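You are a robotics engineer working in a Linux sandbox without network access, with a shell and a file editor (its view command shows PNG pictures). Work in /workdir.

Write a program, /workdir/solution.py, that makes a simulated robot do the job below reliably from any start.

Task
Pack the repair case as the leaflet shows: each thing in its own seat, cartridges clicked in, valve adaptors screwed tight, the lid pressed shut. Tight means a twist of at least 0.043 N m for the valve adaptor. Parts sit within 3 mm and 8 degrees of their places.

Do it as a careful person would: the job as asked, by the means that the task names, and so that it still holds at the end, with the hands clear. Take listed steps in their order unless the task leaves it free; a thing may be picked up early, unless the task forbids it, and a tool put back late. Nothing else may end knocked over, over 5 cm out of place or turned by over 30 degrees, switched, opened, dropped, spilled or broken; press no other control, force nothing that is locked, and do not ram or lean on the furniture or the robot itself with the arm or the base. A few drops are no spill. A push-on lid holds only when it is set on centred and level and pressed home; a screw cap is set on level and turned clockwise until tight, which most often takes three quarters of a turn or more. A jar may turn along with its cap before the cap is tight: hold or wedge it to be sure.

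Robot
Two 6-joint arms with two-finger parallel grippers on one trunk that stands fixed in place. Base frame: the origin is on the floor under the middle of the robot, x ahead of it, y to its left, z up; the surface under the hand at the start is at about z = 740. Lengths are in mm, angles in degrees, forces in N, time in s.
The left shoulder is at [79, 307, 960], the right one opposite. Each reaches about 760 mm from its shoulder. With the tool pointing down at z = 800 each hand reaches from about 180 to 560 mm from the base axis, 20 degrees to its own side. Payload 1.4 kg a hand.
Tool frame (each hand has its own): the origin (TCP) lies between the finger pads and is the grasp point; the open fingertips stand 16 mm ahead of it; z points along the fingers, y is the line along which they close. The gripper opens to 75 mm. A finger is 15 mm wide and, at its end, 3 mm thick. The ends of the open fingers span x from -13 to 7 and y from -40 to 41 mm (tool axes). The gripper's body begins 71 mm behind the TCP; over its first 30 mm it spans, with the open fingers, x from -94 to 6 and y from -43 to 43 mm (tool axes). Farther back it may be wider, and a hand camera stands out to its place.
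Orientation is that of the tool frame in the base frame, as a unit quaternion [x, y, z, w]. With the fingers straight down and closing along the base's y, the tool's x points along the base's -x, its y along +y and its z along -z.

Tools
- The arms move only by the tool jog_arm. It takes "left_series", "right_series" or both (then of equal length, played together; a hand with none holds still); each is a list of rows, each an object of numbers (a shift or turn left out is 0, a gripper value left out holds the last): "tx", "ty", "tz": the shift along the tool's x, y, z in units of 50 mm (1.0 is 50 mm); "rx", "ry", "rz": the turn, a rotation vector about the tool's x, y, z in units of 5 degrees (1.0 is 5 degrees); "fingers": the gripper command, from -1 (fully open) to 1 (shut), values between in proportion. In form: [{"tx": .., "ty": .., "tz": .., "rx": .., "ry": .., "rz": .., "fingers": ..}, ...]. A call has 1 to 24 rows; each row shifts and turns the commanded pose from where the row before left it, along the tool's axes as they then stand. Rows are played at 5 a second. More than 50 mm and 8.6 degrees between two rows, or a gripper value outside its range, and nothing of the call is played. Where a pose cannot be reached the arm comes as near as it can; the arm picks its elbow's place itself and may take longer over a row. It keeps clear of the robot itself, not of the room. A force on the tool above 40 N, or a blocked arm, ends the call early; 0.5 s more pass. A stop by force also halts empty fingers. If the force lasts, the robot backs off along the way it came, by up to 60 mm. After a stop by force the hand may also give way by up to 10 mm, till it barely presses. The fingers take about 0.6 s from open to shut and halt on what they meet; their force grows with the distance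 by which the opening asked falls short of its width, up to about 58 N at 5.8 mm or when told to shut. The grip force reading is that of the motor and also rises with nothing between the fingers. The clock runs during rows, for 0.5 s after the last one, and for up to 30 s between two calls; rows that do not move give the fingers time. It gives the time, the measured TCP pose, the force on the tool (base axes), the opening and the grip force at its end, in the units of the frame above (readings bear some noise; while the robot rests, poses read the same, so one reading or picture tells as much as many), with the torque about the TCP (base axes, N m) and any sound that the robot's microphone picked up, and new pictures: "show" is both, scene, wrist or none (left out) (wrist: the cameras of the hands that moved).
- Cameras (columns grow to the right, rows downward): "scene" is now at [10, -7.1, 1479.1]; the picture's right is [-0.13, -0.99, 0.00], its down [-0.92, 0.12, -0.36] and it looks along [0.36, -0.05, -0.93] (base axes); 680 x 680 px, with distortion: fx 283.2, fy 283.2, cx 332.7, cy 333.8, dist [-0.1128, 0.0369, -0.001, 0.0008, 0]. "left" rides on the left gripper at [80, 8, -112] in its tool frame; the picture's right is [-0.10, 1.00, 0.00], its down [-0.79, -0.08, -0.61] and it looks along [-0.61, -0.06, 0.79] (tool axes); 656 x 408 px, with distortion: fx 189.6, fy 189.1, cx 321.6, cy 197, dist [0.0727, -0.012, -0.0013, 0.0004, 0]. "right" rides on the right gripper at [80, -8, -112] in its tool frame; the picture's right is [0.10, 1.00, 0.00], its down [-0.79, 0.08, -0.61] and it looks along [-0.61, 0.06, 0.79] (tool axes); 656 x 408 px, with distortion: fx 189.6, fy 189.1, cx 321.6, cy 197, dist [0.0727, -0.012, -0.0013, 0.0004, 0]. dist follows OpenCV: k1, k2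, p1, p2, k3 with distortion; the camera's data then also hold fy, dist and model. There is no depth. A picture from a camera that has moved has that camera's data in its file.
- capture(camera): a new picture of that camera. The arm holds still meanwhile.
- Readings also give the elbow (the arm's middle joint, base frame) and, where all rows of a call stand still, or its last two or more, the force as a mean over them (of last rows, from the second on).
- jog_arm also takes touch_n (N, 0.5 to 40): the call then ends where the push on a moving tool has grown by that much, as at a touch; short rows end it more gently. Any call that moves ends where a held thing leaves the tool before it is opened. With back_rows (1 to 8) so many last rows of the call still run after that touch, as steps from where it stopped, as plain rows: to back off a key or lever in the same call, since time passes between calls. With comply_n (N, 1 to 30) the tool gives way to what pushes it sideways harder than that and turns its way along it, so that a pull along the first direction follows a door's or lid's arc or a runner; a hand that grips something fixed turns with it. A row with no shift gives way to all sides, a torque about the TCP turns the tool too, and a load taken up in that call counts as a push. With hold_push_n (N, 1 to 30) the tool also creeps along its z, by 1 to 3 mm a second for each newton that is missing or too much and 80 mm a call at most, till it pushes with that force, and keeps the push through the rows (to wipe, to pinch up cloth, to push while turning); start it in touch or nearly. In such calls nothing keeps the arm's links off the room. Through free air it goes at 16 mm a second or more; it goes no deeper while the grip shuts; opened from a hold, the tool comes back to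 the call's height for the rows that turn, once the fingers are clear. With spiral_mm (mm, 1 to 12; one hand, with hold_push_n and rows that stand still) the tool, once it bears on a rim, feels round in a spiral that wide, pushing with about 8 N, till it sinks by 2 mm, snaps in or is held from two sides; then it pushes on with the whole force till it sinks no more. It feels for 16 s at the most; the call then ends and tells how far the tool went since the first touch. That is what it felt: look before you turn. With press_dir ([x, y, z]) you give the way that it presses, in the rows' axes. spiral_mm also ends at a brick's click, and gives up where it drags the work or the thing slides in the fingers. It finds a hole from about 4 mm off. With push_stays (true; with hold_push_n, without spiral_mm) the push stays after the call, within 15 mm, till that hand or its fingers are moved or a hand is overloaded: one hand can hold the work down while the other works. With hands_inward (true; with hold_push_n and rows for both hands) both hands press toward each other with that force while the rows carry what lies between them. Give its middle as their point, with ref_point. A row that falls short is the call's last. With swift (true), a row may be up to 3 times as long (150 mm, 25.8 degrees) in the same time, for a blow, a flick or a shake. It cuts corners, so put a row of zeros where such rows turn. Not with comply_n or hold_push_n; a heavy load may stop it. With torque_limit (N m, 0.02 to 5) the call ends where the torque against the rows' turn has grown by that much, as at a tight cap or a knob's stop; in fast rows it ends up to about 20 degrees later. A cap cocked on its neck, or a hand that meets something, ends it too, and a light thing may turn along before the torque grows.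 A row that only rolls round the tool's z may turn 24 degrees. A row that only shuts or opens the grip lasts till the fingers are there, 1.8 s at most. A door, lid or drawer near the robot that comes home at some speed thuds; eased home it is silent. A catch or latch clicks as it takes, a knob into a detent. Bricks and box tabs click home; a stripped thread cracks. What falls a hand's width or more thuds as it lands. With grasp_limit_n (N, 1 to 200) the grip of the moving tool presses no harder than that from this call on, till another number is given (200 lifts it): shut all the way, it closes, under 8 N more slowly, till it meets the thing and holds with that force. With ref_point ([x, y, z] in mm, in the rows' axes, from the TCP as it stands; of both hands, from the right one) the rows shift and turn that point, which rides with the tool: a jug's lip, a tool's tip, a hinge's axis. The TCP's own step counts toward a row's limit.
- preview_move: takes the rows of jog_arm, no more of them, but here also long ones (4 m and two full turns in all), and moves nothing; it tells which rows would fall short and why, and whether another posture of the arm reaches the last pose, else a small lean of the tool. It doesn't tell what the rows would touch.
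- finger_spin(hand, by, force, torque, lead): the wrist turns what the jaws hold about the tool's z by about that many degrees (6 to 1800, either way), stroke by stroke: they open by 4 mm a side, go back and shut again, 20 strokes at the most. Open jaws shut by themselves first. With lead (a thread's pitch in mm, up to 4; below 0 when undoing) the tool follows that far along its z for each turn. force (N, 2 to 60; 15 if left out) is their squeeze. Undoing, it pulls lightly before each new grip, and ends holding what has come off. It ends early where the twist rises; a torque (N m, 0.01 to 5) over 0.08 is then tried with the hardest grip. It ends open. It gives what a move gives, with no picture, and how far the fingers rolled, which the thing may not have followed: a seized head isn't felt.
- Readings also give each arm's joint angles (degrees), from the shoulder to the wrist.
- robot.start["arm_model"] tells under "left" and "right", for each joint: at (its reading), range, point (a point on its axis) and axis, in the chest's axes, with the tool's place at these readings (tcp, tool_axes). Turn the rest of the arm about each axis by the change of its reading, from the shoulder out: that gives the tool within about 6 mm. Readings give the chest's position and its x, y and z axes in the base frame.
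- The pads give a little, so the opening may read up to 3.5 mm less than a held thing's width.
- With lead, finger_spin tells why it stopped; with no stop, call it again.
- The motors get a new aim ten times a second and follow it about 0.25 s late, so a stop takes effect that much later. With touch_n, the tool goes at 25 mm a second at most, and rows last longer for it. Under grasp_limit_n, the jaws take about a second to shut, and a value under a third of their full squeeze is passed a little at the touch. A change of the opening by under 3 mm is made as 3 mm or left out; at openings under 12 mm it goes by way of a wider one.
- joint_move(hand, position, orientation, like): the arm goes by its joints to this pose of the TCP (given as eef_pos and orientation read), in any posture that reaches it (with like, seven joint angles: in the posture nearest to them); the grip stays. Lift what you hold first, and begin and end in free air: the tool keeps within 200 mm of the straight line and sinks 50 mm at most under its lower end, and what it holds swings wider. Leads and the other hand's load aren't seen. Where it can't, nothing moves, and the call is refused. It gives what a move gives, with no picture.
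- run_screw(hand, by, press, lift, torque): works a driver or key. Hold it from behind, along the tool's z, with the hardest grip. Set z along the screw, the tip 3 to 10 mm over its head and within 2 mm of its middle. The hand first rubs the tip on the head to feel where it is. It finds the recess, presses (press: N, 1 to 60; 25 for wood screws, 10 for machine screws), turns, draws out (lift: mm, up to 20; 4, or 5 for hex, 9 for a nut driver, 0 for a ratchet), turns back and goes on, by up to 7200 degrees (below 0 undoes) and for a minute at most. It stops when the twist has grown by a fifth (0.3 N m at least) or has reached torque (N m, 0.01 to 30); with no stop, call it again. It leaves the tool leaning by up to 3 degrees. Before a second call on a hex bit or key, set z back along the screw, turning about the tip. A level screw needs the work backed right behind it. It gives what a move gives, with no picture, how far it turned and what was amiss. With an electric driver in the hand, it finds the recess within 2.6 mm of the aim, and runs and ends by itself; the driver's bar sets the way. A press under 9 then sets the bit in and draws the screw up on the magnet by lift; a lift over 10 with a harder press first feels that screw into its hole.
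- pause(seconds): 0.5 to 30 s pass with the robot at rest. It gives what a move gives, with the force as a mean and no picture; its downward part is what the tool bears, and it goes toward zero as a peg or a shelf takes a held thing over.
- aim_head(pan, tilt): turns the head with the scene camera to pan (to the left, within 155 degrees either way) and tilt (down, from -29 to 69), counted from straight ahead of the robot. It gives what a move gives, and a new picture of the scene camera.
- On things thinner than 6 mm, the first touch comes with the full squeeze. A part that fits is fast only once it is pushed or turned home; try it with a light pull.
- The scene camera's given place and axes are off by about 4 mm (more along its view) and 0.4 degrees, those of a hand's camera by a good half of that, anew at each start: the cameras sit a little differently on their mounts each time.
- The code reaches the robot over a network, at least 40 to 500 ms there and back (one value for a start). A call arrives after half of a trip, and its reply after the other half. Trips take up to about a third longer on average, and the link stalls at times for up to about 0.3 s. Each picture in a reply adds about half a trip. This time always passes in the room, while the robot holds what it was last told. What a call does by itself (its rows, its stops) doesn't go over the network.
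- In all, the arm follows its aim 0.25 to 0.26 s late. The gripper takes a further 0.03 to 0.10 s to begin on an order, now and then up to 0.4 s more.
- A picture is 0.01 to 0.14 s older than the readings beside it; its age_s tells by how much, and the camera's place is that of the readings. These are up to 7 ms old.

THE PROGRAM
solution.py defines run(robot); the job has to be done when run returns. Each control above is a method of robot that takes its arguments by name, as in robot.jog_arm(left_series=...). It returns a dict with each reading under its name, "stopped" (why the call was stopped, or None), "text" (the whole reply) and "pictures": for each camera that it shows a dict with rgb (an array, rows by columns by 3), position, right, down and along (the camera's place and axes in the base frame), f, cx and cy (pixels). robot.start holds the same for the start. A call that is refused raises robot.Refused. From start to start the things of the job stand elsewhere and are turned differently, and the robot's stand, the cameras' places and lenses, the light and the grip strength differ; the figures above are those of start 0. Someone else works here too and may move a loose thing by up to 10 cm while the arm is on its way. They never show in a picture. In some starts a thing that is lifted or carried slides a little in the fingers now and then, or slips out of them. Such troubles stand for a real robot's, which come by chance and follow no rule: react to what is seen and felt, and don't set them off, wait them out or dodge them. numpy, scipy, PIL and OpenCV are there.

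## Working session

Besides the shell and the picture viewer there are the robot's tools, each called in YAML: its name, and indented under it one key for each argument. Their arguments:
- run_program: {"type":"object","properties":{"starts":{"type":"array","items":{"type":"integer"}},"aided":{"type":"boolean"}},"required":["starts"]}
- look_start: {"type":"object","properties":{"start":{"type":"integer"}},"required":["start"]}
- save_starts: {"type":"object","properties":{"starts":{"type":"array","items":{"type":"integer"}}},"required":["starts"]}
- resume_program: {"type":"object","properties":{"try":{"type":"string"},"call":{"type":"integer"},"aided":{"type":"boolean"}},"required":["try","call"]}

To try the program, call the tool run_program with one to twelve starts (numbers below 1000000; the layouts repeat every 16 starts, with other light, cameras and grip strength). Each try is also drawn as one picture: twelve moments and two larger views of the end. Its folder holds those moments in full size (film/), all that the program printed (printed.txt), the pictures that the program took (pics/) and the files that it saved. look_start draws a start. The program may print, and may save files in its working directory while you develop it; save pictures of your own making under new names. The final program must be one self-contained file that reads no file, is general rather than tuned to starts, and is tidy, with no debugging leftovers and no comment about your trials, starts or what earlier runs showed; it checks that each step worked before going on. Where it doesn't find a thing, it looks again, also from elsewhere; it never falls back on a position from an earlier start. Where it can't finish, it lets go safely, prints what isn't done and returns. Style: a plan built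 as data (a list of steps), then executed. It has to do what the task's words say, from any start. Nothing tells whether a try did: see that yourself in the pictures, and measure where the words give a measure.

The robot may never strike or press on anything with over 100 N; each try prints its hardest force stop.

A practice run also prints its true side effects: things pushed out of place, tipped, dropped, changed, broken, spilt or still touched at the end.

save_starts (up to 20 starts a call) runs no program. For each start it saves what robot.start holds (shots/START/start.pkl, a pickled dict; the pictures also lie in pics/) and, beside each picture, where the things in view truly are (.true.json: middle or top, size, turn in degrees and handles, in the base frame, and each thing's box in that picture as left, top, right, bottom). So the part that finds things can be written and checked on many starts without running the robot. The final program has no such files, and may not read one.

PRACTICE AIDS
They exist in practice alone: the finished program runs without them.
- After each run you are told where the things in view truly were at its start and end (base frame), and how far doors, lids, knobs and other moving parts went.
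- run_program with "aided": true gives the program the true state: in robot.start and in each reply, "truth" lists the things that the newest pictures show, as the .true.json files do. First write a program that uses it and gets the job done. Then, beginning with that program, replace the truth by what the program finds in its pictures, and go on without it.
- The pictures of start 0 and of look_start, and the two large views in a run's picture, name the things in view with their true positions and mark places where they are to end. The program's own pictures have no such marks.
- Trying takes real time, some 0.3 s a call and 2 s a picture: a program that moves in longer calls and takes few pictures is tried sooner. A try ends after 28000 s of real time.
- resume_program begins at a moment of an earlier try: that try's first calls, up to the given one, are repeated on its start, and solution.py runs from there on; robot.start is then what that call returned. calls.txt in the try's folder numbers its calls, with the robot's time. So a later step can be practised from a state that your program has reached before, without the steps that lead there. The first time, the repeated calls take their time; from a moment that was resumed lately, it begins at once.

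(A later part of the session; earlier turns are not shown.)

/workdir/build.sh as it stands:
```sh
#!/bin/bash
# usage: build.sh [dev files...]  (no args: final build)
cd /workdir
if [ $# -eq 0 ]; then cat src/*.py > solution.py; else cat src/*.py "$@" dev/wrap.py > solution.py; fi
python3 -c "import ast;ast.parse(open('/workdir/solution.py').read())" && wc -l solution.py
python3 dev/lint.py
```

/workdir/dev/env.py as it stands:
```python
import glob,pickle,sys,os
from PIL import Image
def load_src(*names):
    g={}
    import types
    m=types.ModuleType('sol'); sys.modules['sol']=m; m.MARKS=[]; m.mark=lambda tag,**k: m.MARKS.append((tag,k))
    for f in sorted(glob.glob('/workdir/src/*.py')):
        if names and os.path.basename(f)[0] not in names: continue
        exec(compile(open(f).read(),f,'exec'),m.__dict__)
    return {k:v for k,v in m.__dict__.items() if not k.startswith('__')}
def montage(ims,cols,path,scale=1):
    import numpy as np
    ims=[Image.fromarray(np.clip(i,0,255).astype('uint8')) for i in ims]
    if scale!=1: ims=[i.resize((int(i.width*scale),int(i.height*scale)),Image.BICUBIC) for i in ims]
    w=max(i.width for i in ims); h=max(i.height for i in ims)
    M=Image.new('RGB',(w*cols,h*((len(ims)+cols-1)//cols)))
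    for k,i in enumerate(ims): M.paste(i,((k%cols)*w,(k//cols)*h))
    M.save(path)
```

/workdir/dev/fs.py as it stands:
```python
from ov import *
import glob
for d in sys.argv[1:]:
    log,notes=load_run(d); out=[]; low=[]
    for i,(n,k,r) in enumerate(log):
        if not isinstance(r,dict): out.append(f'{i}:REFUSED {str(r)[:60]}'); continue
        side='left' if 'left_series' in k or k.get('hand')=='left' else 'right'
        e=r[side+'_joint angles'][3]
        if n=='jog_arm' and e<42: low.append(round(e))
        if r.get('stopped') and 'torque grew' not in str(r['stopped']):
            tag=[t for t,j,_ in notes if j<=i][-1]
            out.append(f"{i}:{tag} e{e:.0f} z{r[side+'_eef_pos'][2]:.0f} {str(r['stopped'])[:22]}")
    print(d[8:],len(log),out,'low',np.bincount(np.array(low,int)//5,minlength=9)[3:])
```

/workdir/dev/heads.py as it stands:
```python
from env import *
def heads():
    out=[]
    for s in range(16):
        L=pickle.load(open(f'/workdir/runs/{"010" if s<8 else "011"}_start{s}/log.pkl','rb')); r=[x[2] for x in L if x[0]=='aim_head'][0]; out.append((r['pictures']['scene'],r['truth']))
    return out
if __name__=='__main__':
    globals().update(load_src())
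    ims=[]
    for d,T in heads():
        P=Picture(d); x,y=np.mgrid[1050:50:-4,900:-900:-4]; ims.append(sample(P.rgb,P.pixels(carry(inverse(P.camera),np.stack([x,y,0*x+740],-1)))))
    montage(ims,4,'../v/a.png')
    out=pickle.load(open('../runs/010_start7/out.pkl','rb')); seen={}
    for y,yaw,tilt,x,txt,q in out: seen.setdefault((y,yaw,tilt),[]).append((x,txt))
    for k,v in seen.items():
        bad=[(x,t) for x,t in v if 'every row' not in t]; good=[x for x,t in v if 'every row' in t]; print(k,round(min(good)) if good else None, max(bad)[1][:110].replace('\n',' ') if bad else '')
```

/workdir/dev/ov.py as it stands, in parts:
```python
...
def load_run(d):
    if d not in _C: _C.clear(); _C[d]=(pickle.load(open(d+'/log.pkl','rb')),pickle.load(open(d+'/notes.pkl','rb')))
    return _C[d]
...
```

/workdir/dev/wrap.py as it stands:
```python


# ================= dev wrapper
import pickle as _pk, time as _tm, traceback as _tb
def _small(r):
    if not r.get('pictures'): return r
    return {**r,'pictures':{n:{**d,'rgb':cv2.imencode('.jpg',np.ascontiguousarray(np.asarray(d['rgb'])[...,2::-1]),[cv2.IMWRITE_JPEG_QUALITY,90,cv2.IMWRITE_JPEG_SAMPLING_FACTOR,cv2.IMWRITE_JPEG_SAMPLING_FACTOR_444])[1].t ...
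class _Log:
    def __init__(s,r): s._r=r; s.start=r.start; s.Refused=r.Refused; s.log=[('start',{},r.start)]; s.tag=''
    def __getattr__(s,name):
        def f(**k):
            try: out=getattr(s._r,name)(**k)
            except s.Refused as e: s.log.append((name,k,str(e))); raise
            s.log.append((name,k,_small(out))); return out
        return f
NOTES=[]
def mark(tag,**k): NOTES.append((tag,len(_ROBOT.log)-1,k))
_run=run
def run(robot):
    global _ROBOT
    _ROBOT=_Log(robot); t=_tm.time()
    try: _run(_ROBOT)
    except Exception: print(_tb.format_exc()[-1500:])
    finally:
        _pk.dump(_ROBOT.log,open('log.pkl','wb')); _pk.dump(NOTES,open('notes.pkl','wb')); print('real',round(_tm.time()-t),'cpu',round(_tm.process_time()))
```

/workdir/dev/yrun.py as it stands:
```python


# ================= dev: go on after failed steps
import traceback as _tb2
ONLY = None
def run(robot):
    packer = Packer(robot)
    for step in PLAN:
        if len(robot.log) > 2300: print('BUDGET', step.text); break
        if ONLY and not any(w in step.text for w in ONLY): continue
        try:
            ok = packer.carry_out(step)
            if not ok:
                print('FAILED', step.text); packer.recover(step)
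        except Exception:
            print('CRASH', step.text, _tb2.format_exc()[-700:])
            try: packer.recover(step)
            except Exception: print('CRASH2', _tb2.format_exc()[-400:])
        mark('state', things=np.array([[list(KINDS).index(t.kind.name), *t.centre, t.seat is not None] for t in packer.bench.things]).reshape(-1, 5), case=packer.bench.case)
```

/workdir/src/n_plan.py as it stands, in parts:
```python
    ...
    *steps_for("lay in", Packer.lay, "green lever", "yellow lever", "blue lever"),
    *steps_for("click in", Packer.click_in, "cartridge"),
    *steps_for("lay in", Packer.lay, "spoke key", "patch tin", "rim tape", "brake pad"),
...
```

View /workdir/v/ov.png

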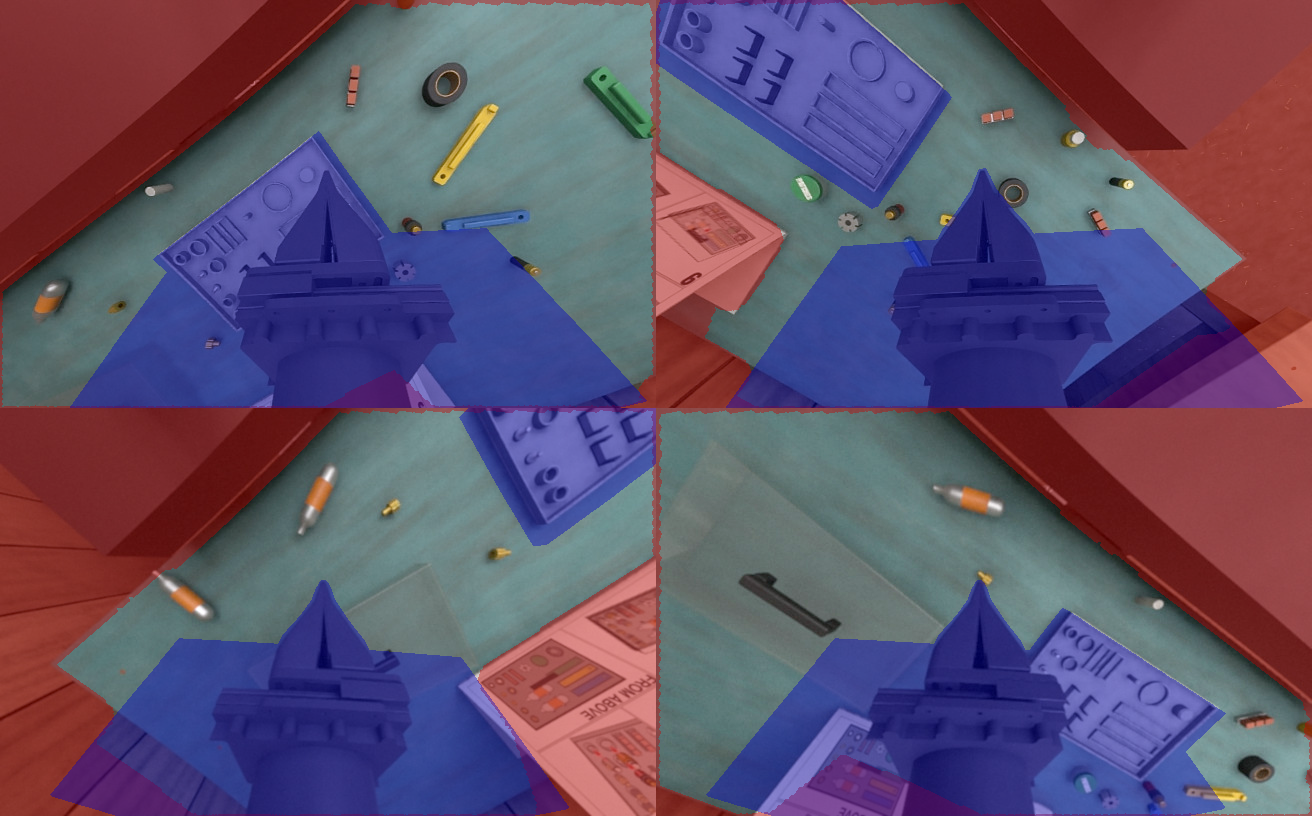

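```bash
cd /workdir/dev; rm dry.pkl; time python3 dry.py 15 | cut -c1-600; (python3 dry.py 0 1 2 3 4 5 6 7 > /tmp/d1.txt 2>&1 &  python3 dry.py 8 9 10 11 12 13 14 > /tmp/d2.txt 2>&1; wait); cat /tmp/d1.txt /tmp/d2.txt | cut -c1-700
```

```text
14 missing spoke key
15 19s n=31 cha:l0> hea:r0> ada:r30> DRAGr0[-79. -27.  24.] gre:l38> gre:r8 yel:l0> yel:r0 blu:l0> blu:r0 car:r0 car:r0 key:r0 tin:l0> tin:r0 tap:l0> tap:r0 pad:l0> pad:r0 pad:r38> pad:r0 ada:r0~15 ada:r38> ada:r0~15 cel:l0 cel:l38> cel:l0 hea:r0 cha:l0 pot:l0 lid:r45> lid:r0
0 22s n=31 gre:l38> gre:r0 yel:l0> yel:r0 blu:l0> blu:r0 car:r0 car:r8 key:l30> key:r0 tin:r0 tap:l38> tap:r0 pad:r0 pad:l0> pad:r0 ada:r0> ada:r30> ada:r0~15 ada:r23> ada:r30> ada:r0~15 cel:r0 cel:r30> cel:r0 hea:r0 cha:l0> cha:r0 pot:r0 PULLlid[ 626. -624.]r52/52[-129.  -18.] lid:r30> lid:r0
1 15s n=29 hea:l0> pad:l0> DRAGr0[-69.  22.   0.] PULLgre[761. 143.]l64/52[-80. 102.] gre:l45> gre:r0 yel:l0> yel:r8 blu:l8> blu:l0> blu:r8 car:r0 car:r0 key:l45> key:r8 tin:l0> tin:r8 tap:r15 pad:r0 pad:r45> pad:r0 ada:r30> ada:r0~15 ada:r30> ada:r0~15 cel:l0 cel:l0 hea:r0 cha:l0/62 pot:l8/62 lid:r0
2 23s n=30 tap:l0> hea:l0> DRAGl0[-16.  97. -12.] gre:l30> gre:l0 PULLyel[792. 212.]l64/49[-130.   -7.] yel:l45> yel:l0 blu:l0/59 car:r0> car:r15 car:r38> car:r8 key:l23 tin:l0 tap:l0 pad:l0 pad:l0 ada:r45> ada:r0~15 ada:r0> ada:r30> ada:r0~15 cel:l0> cel:r0 PULLcel[819. 334.]l76/34[-130.    0.] cel:l38> cel:r0 hea:l0 cha:l0 pot:l45> pot:r0 lid:r15
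3 16s n=27 cel:l0> car:l0> tap:l0> pad:l8> DRAGr0[-84.  64.  12.] gre:l0> gre:l0/61 yel:l38> yel:r0 blu:l8> blu:l0 car:l0 car:r0/62 key:l0 tin:l8 tap:l0/57 pad:l0 pad:l0 ada:r30> ada:l0~15 ada:r23> ada:l0~15 cel:l0 cel:l0 hea:l0 cha:l8 pot:l0 lid:r0
4 45s n=35 cel:l0> cha:l0> hea:l0> blu:l0> tin:l0> key:l0> pad:l8> yel:l8> pad:l30> DRAGr0[-149.  195.    0.] gre:l8 yel:l0 blu:l0 car:r0> car:l23 car:r0> car:l23 key:l0 tin:l0/58 tap:l38> tap:l15/58 pad:l8 pad:l0/61 ada:r0> ada:l45> ada:l0~15 ada:r15> ada:l45> ada:l0~15 cel:l0 cel:l0 hea:l0 cha:l0 PULLpot[794. 317.]l72/52[-130.    0.] pot:l38> pot:l0 PULLlid[ 651. -413.]r40/54[-130.    0.] lid:r45/45
5 33s n=30 pot:r0> blu:l0> cha:r0> hea:l0> key:l23> ada:r45> DRAGr0[-65. 122. -12.] gre:l38> gre:l0 yel:l15/55 blu:l0 car:r8/59 car:r0/60 key:l0 tin:l0 tap:l0 pad:l0 pad:l53> pad:l0 ada:r0~15 ada:r30> ada:r0~14 cel:l0> cel:r0 cel:l0> cel:r0 hea:l0/62 cha:r0 pot:r0 lid:r30> lid:r8/59
6 29s n=30 key:l0> cha:l0> tin:l0> pot:l0> pad:l15> DRAGl0[-31. 193.   0.] gre:l15 yel:l0 blu:l0 car:r0> car:l0 car:r0> car:l0 key:l0 tin:l0 tap:l0 pad:l0 pad:l0 ada:r30> ada:l0~15 ada:r30> ada:l0~14 cel:l30> cel:l0 cel:l38> cel:l0 hea:l0 cha:l0 pot:l0 lid:r23> lid:l0
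7 12s n=22 gre:l0 yel:l0 blu:l0 car:r0/54 car:r37> car:r0 key:l0 tin:l0 tap:l0 pad:l0 pad:l8 ada:r30> ada:r0~15 ada:r0> ada:l45> ada:r0~15 cel:l0 cel:l0 hea:l0 cha:r15 pot:l15 lid:r8
8 14s n=26 tin:l0> tap:l0> key:l0> pad:r0> DRAGr0[-54. 133. -24.] gre:l30> gre:l0 yel:l0 blu:l0/60 car:r0 car:r0 key:l0 tin:l0 tap:l0 pad:r0 pad:l8 ada:r45> ada:r0~15 ada:r0> ada:r30> ada:r0~15 cel:l0/61 cel:l0 hea:l0 cha:l0 pot:l0 lid:r15
9 17s n=26 PULLgre[697. 140.]l44/54[-65. 113.] gre:l30> gre:r0 yel:l0> yel:r0 blu:l0> blu:r0 car:r0 car:r0 key:r0 tin:r0 tap:r23 pad:r8 pad:l38> pad:r0 ada:r45> ada:r0~15 ada:r38> ada:r0~15 cel:r0 cel:l0> cel:r0 hea:r15 cha:r23 pot:r0 lid:r30> lid:r0
10 18s n=26 hea:r0> ada:r30> DRAGl0[ -9.  -0. -12.] gre:l8> gre:l0 yel:l0 blu:l0/60 car:r0 car:r8> car:r0 key:l0 tin:l0 tap:l8 pad:l0 pad:l23> pad:l0/56 ada:r0~15 ada:r23> ada:r0~15 cel:l0> cel:r0 cel:l38> cel:r0 hea:r0 cha:l0/58 pot:l0 lid:r0
11 24s n=27 gre:r8 yel:l15/57 blu:l0> blu:r0 car:r0 car:r8 key:r0 tin:l0 tap:l0 pad:r0 pad:l0> pad:r0 ada:r0> ada:r30> ada:r0~15 ada:r0> ada:r30> ada:r0~15 cel:r8 cel:l0> cel:r0 hea:l0> hea:r0 cha:l23> cha:r0 pot:r0 lid:r15
12 15s n=29 hea:l0> pad:l0> pad:l0> DRAGr0[-90. 163.   0.] gre:l0 yel:l0 blu:l0 car:r0> car:r0/56 car:r0> car:r0 key:l15 tin:r30> tin:r0 tap:l23 pad:l0 pad:l0 ada:r0~15 ada:r45> ada:r0~15 cel:l0/59 cel:l8> cel:l37> cel:r0 hea:l0 cha:r38> cha:r0 pot:l0 lid:r38> lid:r8
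13 17s n=24 gre:l0/60 yel:l8/60 blu:l15/59 car:r0 car:r0 key:l0 tin:l8 tap:r0 pad:l15/56 pad:l45> pad:r0 ada:r30> ada:r0~15 ada:l38> ada:r0~15 cel:l0> cel:r0 cel:l0> cel:r0 hea:r0 cha:l23> cha:r0 pot:r0 lid:r0
14 20s n=28 tap:r0> car:r0> ada:r0> DRAGr0[-157.  -13.    0.] gre:l37> gre:r8 PULLyel[687. 209.]l40/54[-113.   65.] yel:l0> yel:r8 blu:l0> blu:r8 car:r0 car:r0 !!lay in spoke key: the spoke key does not show!! tin:r15 tap:r0 pad:l0> pad:r0 pad:l15> pad:r0/58 ada:r38> ada:r0~15 ada:r23> ada:r0~15 cel:l0 cel:l0 hea:l0/60 cha:l0/60 pot:l8/61 lid:r45> lid:r0
real	4m36.109s
user	4m24.477s
sys	0m1.944s
```

```bash
cd /workdir; sed -i 's/> 2300/> 1650/' dev/yrun.py; ./build.sh dev/yrun.py
```

```text
2548 solution.py
attr? self ground 906
attr? self level 976
attr? self ground 905
attr? self level 930
```

run_program:
  starts: [0,7,9,14]
  aided: true

```text
start 0: the program ran to its end; ended at 3091 s after 1290 calls; force stops 0; side effects: none; picture: runs/024_start0/film.png
truly, at the start (base frame, mm): repair case middle [453.0, -204.0, 751.0], turned -90.0 degrees; tyre lever middle [526.0, 114.0, 746.0], turned 87.0 degrees; tyre lever middle [338.0, 217.0, 746.0], turned 47.0 degrees; tyre lever middle [638.0, 188.0, 746.0], turned -160.0 degrees; rim tape middle [595.0, 21.0, 748.0], turned -33.0 degrees; patch tin middle [436.0, 14.0, 749.0], turned -72.0 degrees; round spoke key middle [589.0, 93.0, 746.0], turned 84.0 degrees; brake pad middle [421.0, 160.0, 747.0], turned -96.0 degrees; brake pad middle [354.0, 31.0, 747.0], turned 178.0 degrees; glue pot middle [307.0, -202.0, 755.0], turned -69.0 degrees; marking chalk middle [517.0, 265.0, 755.0], turned -29.0 degrees; inflator head middle [311.0, -53.0, 755.0], turned 30.0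 degrees; lamp cell middle [610.0, -92.0, 755.0], turned -157.0 degrees; lamp cell middle [301.0, -1.0, 755.0], turned -160.0 degrees; gas cartridge middle [371.0, -470.0, 751.0], turned 134.0 degrees; gas cartridge middle [411.0, -623.0, 751.0], turned -11.0 degrees
truly, at the end (base frame, mm): repair case middle [451.0, -201.0, 751.0], turned -91.0 degrees; tyre lever middle [512.0, -126.0, 752.0], turned -91.0 degrees; tyre lever middle [482.0, -126.0, 752.0], turned -91.0 degrees; tyre lever middle [451.0, -125.0, 752.0], turned -91.0 degrees; rim tape middle [402.0, -92.0, 754.0], turned 103.0 degrees; patch tin middle [402.0, -149.0, 755.0], turned -104.0 degrees; round spoke key middle [397.0, -199.0, 752.0], turned 8.0 degrees; brake pad middle [400.0, -262.0, 753.0], turned -91.0 degrees; brake pad middle [400.0, -236.0, 753.0], turned 89.0 degrees; glue pot middle [390.0, -293.0, 761.0], turned 123.0 degrees; marking chalk middle [387.0, -325.0, 761.0], turned 99.0 degrees; inflator head middle [428.0, -293.0, 761.0], turned -17.0 degrees; lamp cell middle [485.0, -320.0, 761.0], turned -168.0 degrees; lamp cell middle [512.0, -320.0, 761.0], turned 18.0 degrees; gas cartridge middle [507.0, -245.0, 759.0], turned -91.0 degrees; gas cartridge middle [469.0, -244.0, 759.0], turned -92.0 degrees
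screw on valve adaptor 1: the valve adaptor does not go into its seat
press on lid: the lid does not go into its seat
real 3013 cpu 173

start 7: the program ran to its end; ended at 3044 s after 1237 calls; force stops 0; side effects: none; picture: runs/024_start7/film.png
truly, at the start (base frame, mm): repair case middle [326.0, 82.0, 751.0], turned -88.0 degrees; tyre lever middle [466.0, 353.0, 746.0], turned -114.0 degrees; tyre lever middle [358.0, 374.0, 746.0], turned 118.0 degrees; tyre lever middle [414.0, 530.0, 746.0], turned 15.0 degrees; rim tape middle [279.0, 383.0, 748.0], turned 68.0 degrees; patch tin middle [466.0, 154.0, 749.0], turned 57.0 degrees; round spoke key middle [475.0, 224.0, 746.0], turned -74.0 degrees; brake pad middle [233.0, 508.0, 747.0], turned 162.0 degrees; brake pad middle [217.0, 297.0, 747.0], turned -130.0 degrees; glue pot middle [177.0, 391.0, 755.0], turned 96.0 degrees; marking chalk middle [175.0, 9.0, 755.0], turned 38.0 degrees; inflator head middle [415.0, 268.0, 755.0], turned 127.0 degrees; lamp cell middle [545.0, 362.0, 755.0], turned -4.0 degrees; lamp cell middle [178.0, 480.0, 755.0], turned -47.0 degrees; gas cartridge middle [209.0, -265.0, 751.0], turned -69.0 degrees; gas cartridge middle [190.0, -481.0, 751.0], turned -176.0 degrees
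truly, at the end (base frame, mm): repair case middle [327.0, 80.0, 751.0], turned -88.0 degrees; tyre lever middle [383.0, 158.0, 752.0], turned -89.0 degrees; tyre lever middle [352.0, 157.0, 752.0], turned -88.0 degrees; tyre lever middle [321.0, 156.0, 752.0], turned -88.0 degrees; rim tape middle [271.0, 186.0, 754.0], turned 24.0 degrees; patch tin middle [274.0, 131.0, 755.0], turned -90.0 degrees; round spoke key middle [272.0, 80.0, 752.0], turned 124.0 degrees; brake pad middle [277.0, 43.0, 753.0], turned 92.0 degrees; brake pad middle [278.0, 17.0, 753.0], turned -88.0 degrees; marking chalk middle [175.0, 9.0, 755.0], turned 38.0 degrees; inflator head middle [309.0, -12.0, 761.0], turned -66.0 degrees; lamp cell middle [394.0, -36.0, 761.0], turned 119.0 degrees; lamp cell middle [368.0, -36.0, 761.0], turned 78.0 degrees; gas cartridge middle [347.0, 38.0, 759.0], turned -88.0 degrees; gas cartridge middle [385.0, 40.0, 759.0], turned -88.0 degrees; valve adaptor middle [339.0, -41.0, 760.0], turned -148.0 degrees
stand in lamp cell 1: the lamp cell does not go into its seat
stand in chalk: the arm was stopped
stand in chalk: the arm was stopped
stand in chalk: the arm was stopped
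stand in chalk: the arm was stopped
stand in chalk: the arm was stopped
stand in chalk: the arm was stopped
FAILED stand in chalk
stand in glue pot: the arm was stopped
stand in glue pot: the arm was stopped
stand in glue pot: the arm was stopped
stand in glue pot: the arm was stopped
stand in glue pot: the arm was stopped
stand in glue pot: the arm was stopped
FAILED stand in glue pot
real 2825 cpu 196

start 9: the program ran to its end; ended at 3064 s after 1258 calls; force stops 0; side effects: none; picture: runs/024_start9/film.png
truly, at the start (base frame, mm): repair case middle [462.0, -219.0, 751.0], turned -89.0 degrees; tyre lever middle [551.0, 191.0, 746.0], turned 68.0 degrees; tyre lever middle [418.0, 320.0, 746.0], turned 19.0 degrees; tyre lever middle [697.0, 137.0, 746.0], turned 59.0 degrees; rim tape middle [523.0, 6.0, 748.0], turned -37.0 degrees; patch tin middle [322.0, 1.0, 749.0], turned -166.0 degrees; round spoke key middle [308.0, -211.0, 746.0], turned -148.0 degrees; brake pad middle [627.0, 82.0, 747.0], turned -173.0 degrees; brake pad middle [452.0, -1.0, 747.0], turned -11.0 degrees; glue pot middle [293.0, 102.0, 755.0], turned 119.0 degrees; marking chalk middle [558.0, -48.0, 755.0], turned -163.0 degrees; inflator head middle [404.0, 109.0, 755.0], turned -115.0 degrees; lamp cell middle [354.0, 271.0, 755.0], turned -52.0 degrees; lamp cell middle [382.0, 52.0, 755.0], turned 169.0 degrees; gas cartridge middle [283.0, -543.0, 751.0], turned 85.0 degrees; gas cartridge middle [380.0, -511.0, 751.0], turned -85.0 degrees
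truly, at the end (base frame, mm): repair case middle [462.0, -217.0, 751.0], turned -88.0 degrees; tyre lever middle [520.0, -140.0, 752.0], turned -88.0 degrees; tyre lever middle [489.0, -141.0, 752.0], turned -89.0 degrees; tyre lever middle [457.0, -141.0, 752.0], turned -89.0 degrees; rim tape middle [408.0, -110.0, 754.0], turned -52.0 degrees; patch tin middle [409.0, -166.0, 755.0], turned -45.0 degrees; round spoke key middle [407.0, -217.0, 752.0], turned -144.0 degrees; brake pad middle [414.0, -280.0, 753.0], turned 92.0 degrees; brake pad middle [413.0, -254.0, 753.0], turned -88.0 degrees; glue pot middle [404.0, -312.0, 761.0], turned 41.0 degrees; marking chalk middle [403.0, -343.0, 761.0], turned 64.0 degrees; inflator head middle [443.0, -309.0, 761.0], turned -8.0 degrees; lamp cell middle [502.0, -333.0, 761.0], turned -50.0 degrees; lamp cell middle [529.0, -334.0, 761.0], turned -54.0 degrees; gas cartridge middle [520.0, -258.0, 759.0], turned -88.0 degrees; gas cartridge middle [482.0, -259.0, 759.0], turned -89.0 degrees
lay in green lever: the green lever is not where it was
screw on valve adaptor 1: the valve adaptor does not go into its seat
screw on valve adaptor 1: the valve adaptor does not go into its seat
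real 2853 cpu 189

start 14: the program ran to its end; ended at 4603 s after 2023 calls; force stops 0; side effects: none; picture: runs/024_start14/film.png
truly, at the start (base frame, mm): repair case middle [567.0, -117.0, 751.0], turned 96.0 degrees; tyre lever middle [482.0, 333.0, 746.0], turned 166.0 degrees; tyre lever middle [692.0, 219.0, 746.0], turned -90.0 degrees; tyre lever middle [636.0, 312.0, 746.0], turned -69.0 degrees; rim tape middle [377.0, -89.0, 748.0], turned 44.0 degrees; patch tin middle [351.0, 162.0, 749.0], turned -154.0 degrees; round spoke key middle [456.0, 257.0, 746.0], turned -125.0 degrees; brake pad middle [379.0, 221.0, 747.0], turned -80.0 degrees; brake pad middle [539.0, 84.0, 747.0], turned -108.0 degrees; glue pot middle [532.0, 244.0, 755.0], turned -98.0 degrees; marking chalk middle [480.0, 122.0, 755.0], turned -4.0 degrees; inflator head middle [491.0, 416.0, 755.0], turned -25.0 degrees; lamp cell middle [442.0, 49.0, 755.0], turned 68.0 degrees; lamp cell middle [358.0, 101.0, 755.0], turned 47.0 degrees; gas cartridge middle [391.0, -201.0, 751.0], turned 174.0 degrees; gas cartridge middle [396.0, -414.0, 751.0], turned 100.0 degrees
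truly, at the end (base frame, mm): repair case middle [417.0, -137.0, 751.0], turned 95.0 degrees; tyre lever middle [364.0, -218.0, 752.0], turned 95.0 degrees; tyre lever middle [394.0, -215.0, 752.0], turned 95.0 degrees; tyre lever middle [425.0, -213.0, 752.0], turned 95.0 degrees; rim tape middle [476.0, -240.0, 754.0], turned -116.0 degrees; patch tin middle [471.0, -185.0, 755.0], turned -165.0 degrees; round spoke key middle [470.0, -135.0, 752.0], turned -14.0 degrees; brake pad middle [463.0, -97.0, 753.0], turned -84.0 degrees; brake pad middle [460.0, -71.0, 753.0], turned -85.0 degrees; glue pot middle [469.0, -39.0, 761.0], turned 73.0 degrees; marking chalk middle [467.0, -8.0, 761.0], turned -29.0 degrees; inflator head middle [430.0, -43.0, 761.0], turned -64.0 degrees; lamp cell middle [369.0, -23.0, 761.0], turned 73.0 degrees; lamp cell middle [342.0, -25.0, 761.0], turned 16.0 degrees; gas cartridge middle [356.0, -100.0, 759.0], turned 95.0 degrees; gas cartridge middle [394.0, -97.0, 759.0], turned 94.0 degrees
lay in blue lever: the blue lever is not where it was
lay in blue lever: the blue lever is not where it was
lay in blue lever: the fingers came down on something
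lay in blue lever: the blue lever does not go into its seat
lay in spoke key: the spoke key has slipped in the fingers
stand in chalk: the chalk is out of reach
press on lid: the lid cannot be brought over its seat
press on lid: the lid cannot be brought over its seat
press on lid: the lid cannot be brought over its seat
press on lid: the case is not where it was
press on lid: the case is not where it was
press on lid: the case is not where it was
FAILED press on lid
BUDGET stand clear
real 4475 cpu 389
```

```bash
cd /workdir/dev; cat > sm.py <<'E'
from ov import *
def sh(n): return n.replace('lay in ','').replace('stand in ','').replace('click in ','').replace('screw on ','').replace('press on ','').replace(' lever','').replace('valve ','').replace('lamp ','').replace('brake ','')
for d in sys.argv[1:]:
    log,notes=load_run(d); B=[(i,k['kind']) for t,i,k in notes if t=='begin']+[(len(log),'')]; o=[]
    for (a,n),(b,_) in zip(B,B[1:]):
        N=[(t,k) for t,i,k in notes if a<=i<b or i==b and t in('trouble',)]
        c=lambda w: sum(t==w for t,k in N)
        snd=[str(log[i][2].get('heard'))[:14] for i in range(a+1,min(b+1,len(log))) if isinstance(log[i][2],dict) and log[i][2].get('heard')]
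        o.append(f"{sh(n)[:9]}@{a}+{b-a}"+(f" p{c('plan')}" if c('plan')>1 else '')+(f" s{c('sunk')}" if c('sunk')>1 else '')+(f" T{c('trouble')}" if c('trouble') else '')+(f" pull{c('pull')}" if c('pull') else '')+(f" {snd}" if snd else ''))
    print(d[8:],' | '.join(o))
    tr=next((l[2]['truth'] for l in log[::-1] if isinstance(l[2],dict) and l[2].get('truth')),[])
    print('   ',[(t['name'][-8:],t['centre'],t['yaw'],t['tilt']) for t in tr if any(w in t['name'] for w in('lid','adaptor','case'))])
E
python3 sm.py ../runs/024_start{0,7,9,14}; python3 fs.py ../runs/024_start* | cut -c1-600
```

```text
024_start0 look roun@0+60 | bring the@60+0 | green@60+53 p2 | yellow@113+62 p2 | blue@175+54 p2 | cartridge@229+28 ['snap'] | cartridge@257+29 ['snap'] | spoke key@286+56 p2 | patch tin@342+24 | rim tape@366+46 p2 | pad 1@412+28 | pad 2@440+48 p2 | adaptor 1@488+245 p5 s7 T1 | adaptor 2@733+170 p3 | cell 1@903+29 | cell 2@932+52 p2 | inflator @984+33 | chalk@1017+50 p2 | glue pot@1067+27 | lid@1094+193 p3 s6 T1 pull1 ['snap'] | stand cle@1287+4
    [('air case', [451.0, -201.0, 751.0], -91.0, 0)]
024_start7 look roun@0+65 | bring the@65+0 | green@65+33 | yellow@98+29 | blue@127+32 | cartridge@159+56 p2 ['snap'] | cartridge@215+92 p3 pull1 ['snap'] | spoke key@307+32 | patch tin@339+30 | rim tape@369+24 | pad 1@393+27 | pad 2@420+51 s3 | adaptor 1@471+191 p2 s5 | adaptor 2@662+235 p6 | cell 1@897+127 p2 s9 T1 | cell 2@1024+31 | inflator @1055+26 | chalk@1081+59 p6 T6 | glue pot@1140+48 p6 T6 | lid@1188+46 s2 ['snap'] | stand cle@1234+4
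    [('air case', [327.0, 80.0, 751.0], -88.0, 0), (' adaptor', [339.0, -41.0, 760.0], -148.0, 0)]
024_start9 look roun@0+55 | bring the@55+0 | green@55+82 p4 T1 pull1 | yellow@137+99 p2 s5 | blue@236+55 p2 | cartridge@291+26 ['snap'] | cartridge@317+25 ['snap'] | spoke key@342+24 | patch tin@366+28 | rim tape@394+33 | pad 1@427+28 | pad 2@455+58 p2 s2 | adaptor 1@513+319 p4 s17 T2 | adaptor 2@832+160 p3 | cell 1@992+32 | cell 2@1024+47 p2 | inflator @1071+28 | chalk@1099+47 p2 | glue pot@1146+31 | lid@1177+78 p2 s3 ['snap'] | stand cle@1255+4
    [('air case', [462.0, -217.0, 751.0], -88.0, 0)]
024_start14 look roun@0+58 | bring the@58+64 p4 | green@122+101 p2 pull1 | yellow@223+186 p3 pull3 | blue@409+263 p7 s9 T4 | cartridge@672+37 ['snap'] | cartridge@709+38 ['snap'] | spoke key@747+128 p3 s6 T1 | patch tin@875+31 | rim tape@906+26 | pad 1@932+58 p2 | pad 2@990+66 p2 s2 | adaptor 1@1056+141 p2 | adaptor 2@1197+169 p2 | cell 1@1366+28 | cell 2@1394+32 | inflator @1426+25 T1 | chalk@1451+35 T1 | glue pot@1486+32 | lid@1518+506 p9 s11 T6
    [('air case', [417.0, -137.0, 751.0], 95.0, 0)]
024_start0 1291 [] low [3 0 0 0 0 0]
024_start14 2024 [] low [0 7 3 3 2 4]
024_start7 1238 [] low [0 0 0 0 0 0]
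024_start9 1259 [] low [0 0 4 5 6 0]
```

View /workdir/runs/024_start0/film.png

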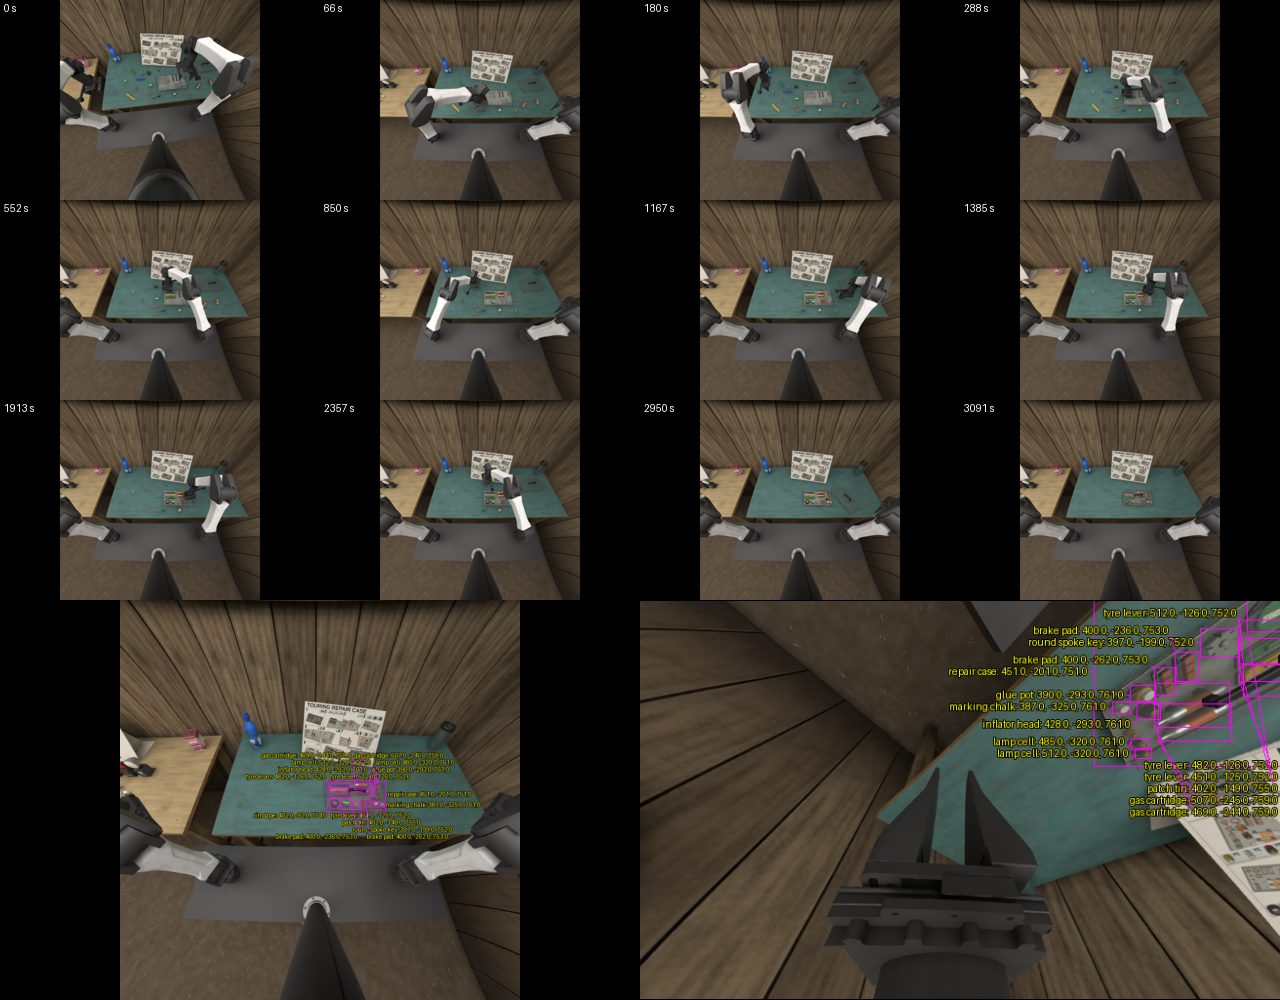

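```bash
cd /workdir/dev; for s in 0 9; do python3 show.py ../runs/024_start$s "adaptor 1" | sed 's/| twist[^|]*//g; s/| closed[^|]*//g; s/| over[^|]*//g; s/| held[^|]*//g; s/| thing[^|]*//g; s/| strays[^|]*//g' | cut -c1-3800; done
```

```text
begin488 kind=screw on valve adaptor 1 | plan488 kind=valve adaptor cost=21 side=right tilt=38 | touch494 rise=-1.2 elbow=76 lean=38 | shut500 opening=13.5 off=-2.3 -1.0 tips=.1 | plan507 kind=valve adaptor cost=1.4 side=right direct tilt=.0 | touch513 rise=3.2 elbow=101 lean=.7 finely | shut519 opening=13.5 off=-1.2 .9 tips=2.5 | load522 0.30 [.1 -.0 -.0 -.0 -.0 .0] | sunk530 elbow=97 lean=1.0 gaps=-3.5 -3.3 off=-.6 .2 1.1 .8 -.3 .3 | load538 0.25 [.1 .4 -.7 -.0 .0 -.0] | sunk549 elbow=98 lean=.4 gaps=3.1 3.2 off=-1.5 -.5 7.7 .1 .3 .2 | sunk558 elbow=98 lean=1.1 gaps=-3.2 -3.0 off=-.6 .4 1.4 1.0 .0 .3 | sunk565 elbow=98 lean=1.2 gaps=-.1 .2 off=-.8 1.7 4.6 1.1 -.1 .4 | load570 0.33 [.1 .8 -1.0 -.0 -.0 -.0] | sunk575 elbow=98 lean=.1 gaps=2.3 2.3 off=-.0 -.4 6.8 .0 -.1 .3 | sunk583 elbow=98 lean=1.0 gaps=-3.3 -3.1 off=-.7 .6 1.3 .9 .2 .3 | trouble584 why=the valve adaptor does not go into its seat | follow594 score=.8 change=-1.0 1.5 -.0 -.0 .0 .0 | plan594 kind=valve adaptor cost=19.0 side=right tilt=45 | plan597 kind=valve adaptor cost=26 side=right tilt=.0 | plan599 kind=valve adaptor cost=1.4 side=right direct tilt=.0 | touch604 rise=3.1 elbow=95 lean=.6 finely | shut608 opening=13.8 off=-.7 .3 tips=2.9 | load611 0.39 [-.0 -.2 -.0 -.0 -.0 .0] | sunk628 elbow=97 lean=1.0 gaps=-3.7 -3.4 off=-.8 -.5 .9 .6 .8 .1 | 

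begin513 kind=screw on valve adaptor 1 | plan513 kind=valve adaptor cost=18.9 side=right tilt=45 | touch519 rise=-1.8 elbow=154 lean=45 | shut527 opening=13.3 off=-4.6 2.8 tips=1.5 | plan534 kind=valve adaptor cost=1.5 side=right direct tilt=.0 | touch541 rise=4.0 elbow=136 lean=1.1 finely | shut547 opening=13.7 off=-.7 -.5 tips=3.3 | load550 0.73 [-.1 .1 .0 .0 -.0 .0] | sunk556 elbow=87 lean=.3 gaps=-2.5 -2.3 off=-1.1 -.4 2.1 -.7 .2 .2 | sunk566 elbow=87 lean=.1 gaps=-2.6 -2.5 off=.8 -.8 2.0 -.5 .1 .4 | sunk574 elbow=87 lean=1.1 gaps=3.0 3.2 off=2.5 .4 7.6 .5 -.3 .3 | sunk581 elbow=87 lean=.3 gaps=-3.1 -3.0 off=.7 -.5 1.4 -.5 .3 .5 | sunk589 elbow=87 lean=1.3 gaps=3.1 3.3 off=1.0 1.4 7.7 .8 .2 .4 | sunk598 elbow=87 lean=.5 gaps=-1.0 -.9 off=-.5 -1.3 3.6 -.6 .5 .4 | sunk606 elbow=87 lean=.4 gaps=-2.2 -2.0 off=.8 -.9 2.4 -.5 .4 .5 | sunk615 elbow=87 lean=.9 gaps=3.0 3.1 off=.0 -.1 7.6 .3 .5 .5 | trouble616 why=the valve adaptor does not go into its seat | follow626 score=.8 change=-.4 .5 -.0 -.0 -.0 -.2 | plan626 kind=valve adaptor cost=1.5 side=right direct tilt=.0 | touch632 rise=3.3 elbow=131 lean=.8 finely | shut636 opening=13.7 off=-1.3 -.1 tips=2.6 | load639 0.48 [-.2 -.3 -.0 -.0 -.0 .0] | sunk647 elbow=88 lean=.5 gaps=-2.0 -1.9 off=.1 1.5 2.6 .5 .2 -.1 | sunk654 elbow=88 lean=.2 gaps=-3.0 -3.0 off=-1.4 -.1 1.5 .1 .1 .0 | sunk662 elbow=88 lean=.9 gaps=3.0 3.2 off=-.0 -.9 7.6 -.6 -.6 -.0 | sunk670 elbow=88 lean=.4 gaps=-3.1 -3.0 off=-1.5 -.0 1.4 .4 .1 .2 | sunk679 elbow=88 lean=.7 gaps=3.0 3.2 off=-.8 -.5 7.6 -.3 -.6 .1 | sunk685 elbow=88 lean=.6 gaps=-3.2 -3.0 off=-1.4 -.1 1.4 .5 -.2 .4 | sunk694 elbow=88 lean=1.5 gaps=3.1 3.4 off=.9 -1.4 7.8 -.4 -1.4 .3 | sunk700 elbow=88 lean=.8 gaps=-3.3 -3.1 off=-1.9 .4 1.3 .8 -.1 .5 | trouble701 why=the valve adaptor does not go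 into its seat | follow711 score=.7 change=-.5 1.2 .0 .0 -.0 .1 | plan711 kind=valve adaptor cost=1.5 side=right direct tilt=.0 | touch717 rise=3.1 elbow=126 lean=.9 finely | shut722 opening=13.7 off=-1.0 -.0 tips=3.1 | load725 0.51 [-.2 -.1 -.0 -.0 -.0 .0] | sunk729 elbow=88 lean=.8 gaps=-5.0 -4.8 off=.2 -.8 -.4 .2 .7 -.5 | 
```

```bash
cd /workdir/dev; cat > ad.py <<'E'
from ov import *
word=sys.argv[1]
for d in sys.argv[2:]:
    log,notes=load_run(d); on=False; o=[]; tw=0
    for t,i,k in notes:
        if t=='begin':
            on=word in k['kind']; tw=0
            if on: o.append('\n   ')
        if not on: continue
        if t=='load': o.append(f"L{k['score']:.2f}")
        if t=='shut' : o.append(f"tips{k['tips']:.1f}")
        if t=='sunk': o.append(f"[{np.mean(k['gaps']):.1f} {k['off'][0]:.1f},{k['off'][1]:.1f}]")
        if t=='twist': o.append(f"t{k['turns']:.1f}{'!'*(k['stopped']!='None')}({k['tips']:.0f})")
        if t=='trouble': o.append('TROUBLE '+k['why'][-22:])
    print(d[8:],' '.join(o))
E
python3 ad.py adaptor ../runs/02[014]_start* | cut -c1-520
```

```text
Traceback (most recent call last):
  File "/workdir/dev/ad.py", line 13, in <module>
    if t=='twist': o.append(f"t{k['turns']:.1f}{'!'*(k['stopped']!='None')}({k['tips']:.0f})")
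                                ~^^^^^^^^^
KeyError: 'turns'
```

```bash
cd /workdir/dev; sed -i "s/k\['turns'\]/k.get('turns',0)/; s/k\['tips'\]:.0f/k.get('tips',0):.0f/" ad.py; python3 ad.py adaptor ../runs/02[014]_start* | cut -c1-420
```

```text
020_start12 
    tips0.0 tips2.8 L0.60 [-4.5 -0.3,-0.5] L0.60 [-4.3 -0.1,-0.7] t0.0(15) t0.0(12) TROUBLE ve adaptor on its stud t0.0(11) t0.0(12) t0.0(11) t0.0(12) t0.0(11) t0.0(12) t0.0(11) t0.0(11) t0.0!(12) TROUBLE ve adaptor on its stud
020_start3 
    tips4.0 tips3.0 L0.61 [-5.1 0.3,0.3] t0.0(15) t0.0(14) TROUBLE ve adaptor on its stud t0.0(15) TROUBLE ve adaptor on its stud
020_start6 
    tips0.0 tips2.2 L0.18 [-3.8 -0.2,0.4] t0.0(16) t0.0(18) t0.0(15) t0.0(14) t0.0(16) t0.0(14) t0.0(15) t0.0(16) t0.0(14) t0.0(16) t0.0(15) t0.0(16) t0.0(15) t0.0(16) t0.0(14) t0.0(14) TROUBLE tor does not get tight t0.0(14) t0.0(15) t0.0(15) t0.0(14) t0.0(12) t0.0(15) t0.0(15) t0.0(12) t0.0(14) t0.0(14) t0.0(12) t0.0(14) t0.0(14) t0.0(12) t0.0(12) t0.0(12) TROUBLE tor does not get tight
020_start8 
    tips0.2 tips2.5 L0.44 [-3.8 0.1,-0.9] L0.52 [-4.1 0.2,-0.4] t0.0(15) TROUBLE ve adaptor on its stud t0.0(12) t0.0(13) t0.0(12) t0.0(13) t0.0(12) t0.0(13) TROUBLE ve adaptor on its stud
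021_start1 
    TROUBLE or is not where it was TROUBLE or is not where it was TROUBLE or is not where it was TROUBLE or is not where it was TROUBLE the arm was stopped TROUBLE or is not where it was 
    TROUBLE or is not where it was TROUBLE or is not where it was TROUBLE or is not where it was TROUBLE or is not where it was TROUBLE or is not where it was TROUBLE or is not where it was
021_start11 
    tips0.1 tips0.3 tips3.8 L0.73 [-4.5 0.1,-0.3] t0.5(16) t1.1(15) t1.7(14) t2.4(13) t3.0(14) t3.6(14) t4.2(12) t4.9(12) t5.5(13) t6.1(11) t6.1!(13) t6.1!(14) 
    tips0.0 tips0.3 tips2.4 L0.29 [-3.9 0.4,0.3] t0.5(15) t1.1(15) t1.7(14) t2.4(13) t3.0(14) t3.6(13) t4.2(13) t4.9(12) t5.5(12) t6.1(12) t6.2!(12) t6.2!(13)
021_start13 
    tips0.6 TROUBLE ssed the valve adaptor tips0.1 tips2.6 L0.34 [-5.1 -0.6,0.2] t0.5(14) t1.2(14) t1.8(13) t2.4(14) t3.0(13) t3.7(13) t4.3(12) t4.9(12) t5.5(11) t6.1(12) t6.2!(12) t6.2!(13) 
    tips35.8 tips0.1 tips4.1 L0.39 [-4.8 0.4,0.6] t0.5(16) t1.1(15) t1.7(14) t2.4(14) t3.0(14) t3.6(12) t4.2(12) t4.9(12) t5.5(12) t6.1(12) t6.1!(12) t6.1!(13)
021_start5 
    tips3.0 L0.41 [-4.3 -0.5,0.2] t0.5(15) t1.2(16) t1.8(13) t2.4(14) t3.0(15) t3.7(14) t4.3(13) t4.9(13) t5.5(13) t6.1(12) t6.2!(14) t6.2!(14) 
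    tips0.2 tips2.5 L0.55 [-4.4 0.0,0.3] t0.5(15) t1.2(17) t1.8(16) t2.4(15) t3.0(15) t3.7(14) t4.3(13) t4.9(13) t5.5(13) t6.1(13) t6.2!(14) t6.2!(14)
024_start0 
    tips0.1 tips2.5 L0.30 [-3.4 -0.6,0.2] L0.25 [3.2 -1.5,-0.5] [-3.1 -0.6,0.4] [0.1 -0.8,1.7] L0.33 [2.3 -0.0,-0.4] [-3.2 -0.7,0.6] TROUBLE s not go into its seat tips2.9 L0.39 [-3.6 -0.8,-0.5] t0.5(16) t1.2(16) t1.8(14) t2.4(14) t3.0(12) t3.7(12) t4.3(12) t4.9(12) t5.5(13) t6.1(12) t6.2!(13) t6.2!(14) 
    tips0.0 tips0.1 tips2.4 L0.43 [-3.5 -0.7,-0.2] t0.5(16) t1.2(15) t1.8(15) t2.4(14) t3.0(13) t3.7(14) t4.3(12) t4.9(12) t5.5(13) t6.2(11) t6.8(10) t6.9!(12) t6.9!(13)
024_start14 
    tips2.9 L0.43 [-4.2 0.0,-0.4] t0.5(15) t1.2(16) t1.8(16) t2.4(12) t3.0(14) t3.7(14) t4.3(14) t4.9(13) t5.5(11) t6.2(12) t6.2!(13) t6.2!(13) 
    tips0.6 tips3.8 L0.33 [-4.8 -0.0,-0.1] t0.5(15) t1.2(16) t1.8(16) t2.4(14) t3.0(13) t3.7(13) t4.3(13) t4.9(12) t5.5(13) t6.2(12) t6.2!(15) t6.2!(15)
024_start7 
    tips0.2 tips4.0 L0.46 [-3.4 -0.0,-0.5] [-3.5 -0.0,-0.5] [-3.4 -0.1,-0.5] [-3.5 -0.1,-0.3] [-3.5 -0.1,0.4] t0.5(18) t1.2(15) t1.8(15) t2.4(17) t3.0(16) t3.7(15) t4.3(15) t4.9(14) t5.5(14) t6.1(12) t6.3!(15) t6.3!(14) 
    tips-0.2 tips0.3 tips-0.0 tips-0.1 tips2.5 L0.11 [-3.9 -0.5,-0.6] t0.5(16) t1.1(15) t1.7(16) t2.4(15) t3.0(15) t3.6(14) t4.2(14) t4.9(13) t5.5(14) t6.1(11) t6.1!(14) t6.2!(14)
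024_start9 
    tips1.5 tips3.3 L0.73 [-2.4 -1.1,-0.4] [-2.5 0.8,-0.8] [3.1 2.5,0.4] [-3.1 0.7,-0.5] [3.2 1.0,1.4] [-0.9 -0.5,-1.3] [-2.1 0.8,-0.9] [3.1 0.0,-0.1] TROUBLE s not go into its seat tips2.6 L0.48 [-1.9 0.1,1.5] [-3.0 -1.4,-0.1] [3.1 -0.0,-0.9] [-3.1 -1.5,-0.0] [3.1 -0.8,-0.5] [-3.1 -1.4,-0.1] [3.3 0.9,-1.4] [-3.2 -1.9,0.4] TROUBLE s not go into its seat tips3.1 L0.51 [-4.9 0.2,-0.8] t0.5(15) t1.2(15) t1.8(15) t2.4(14
    tips0.2 tips0.1 tips2.7 L0.27 [-5.4 -0.2,0.3] t0.5(14) t1.2(15) t1.8(15) t2.4(15) t3.0(15) t3.7(13) t4.3(13) t4.9(12) t5.5(11) t6.1(13) t6.2!(14) t6.2!(13)
```

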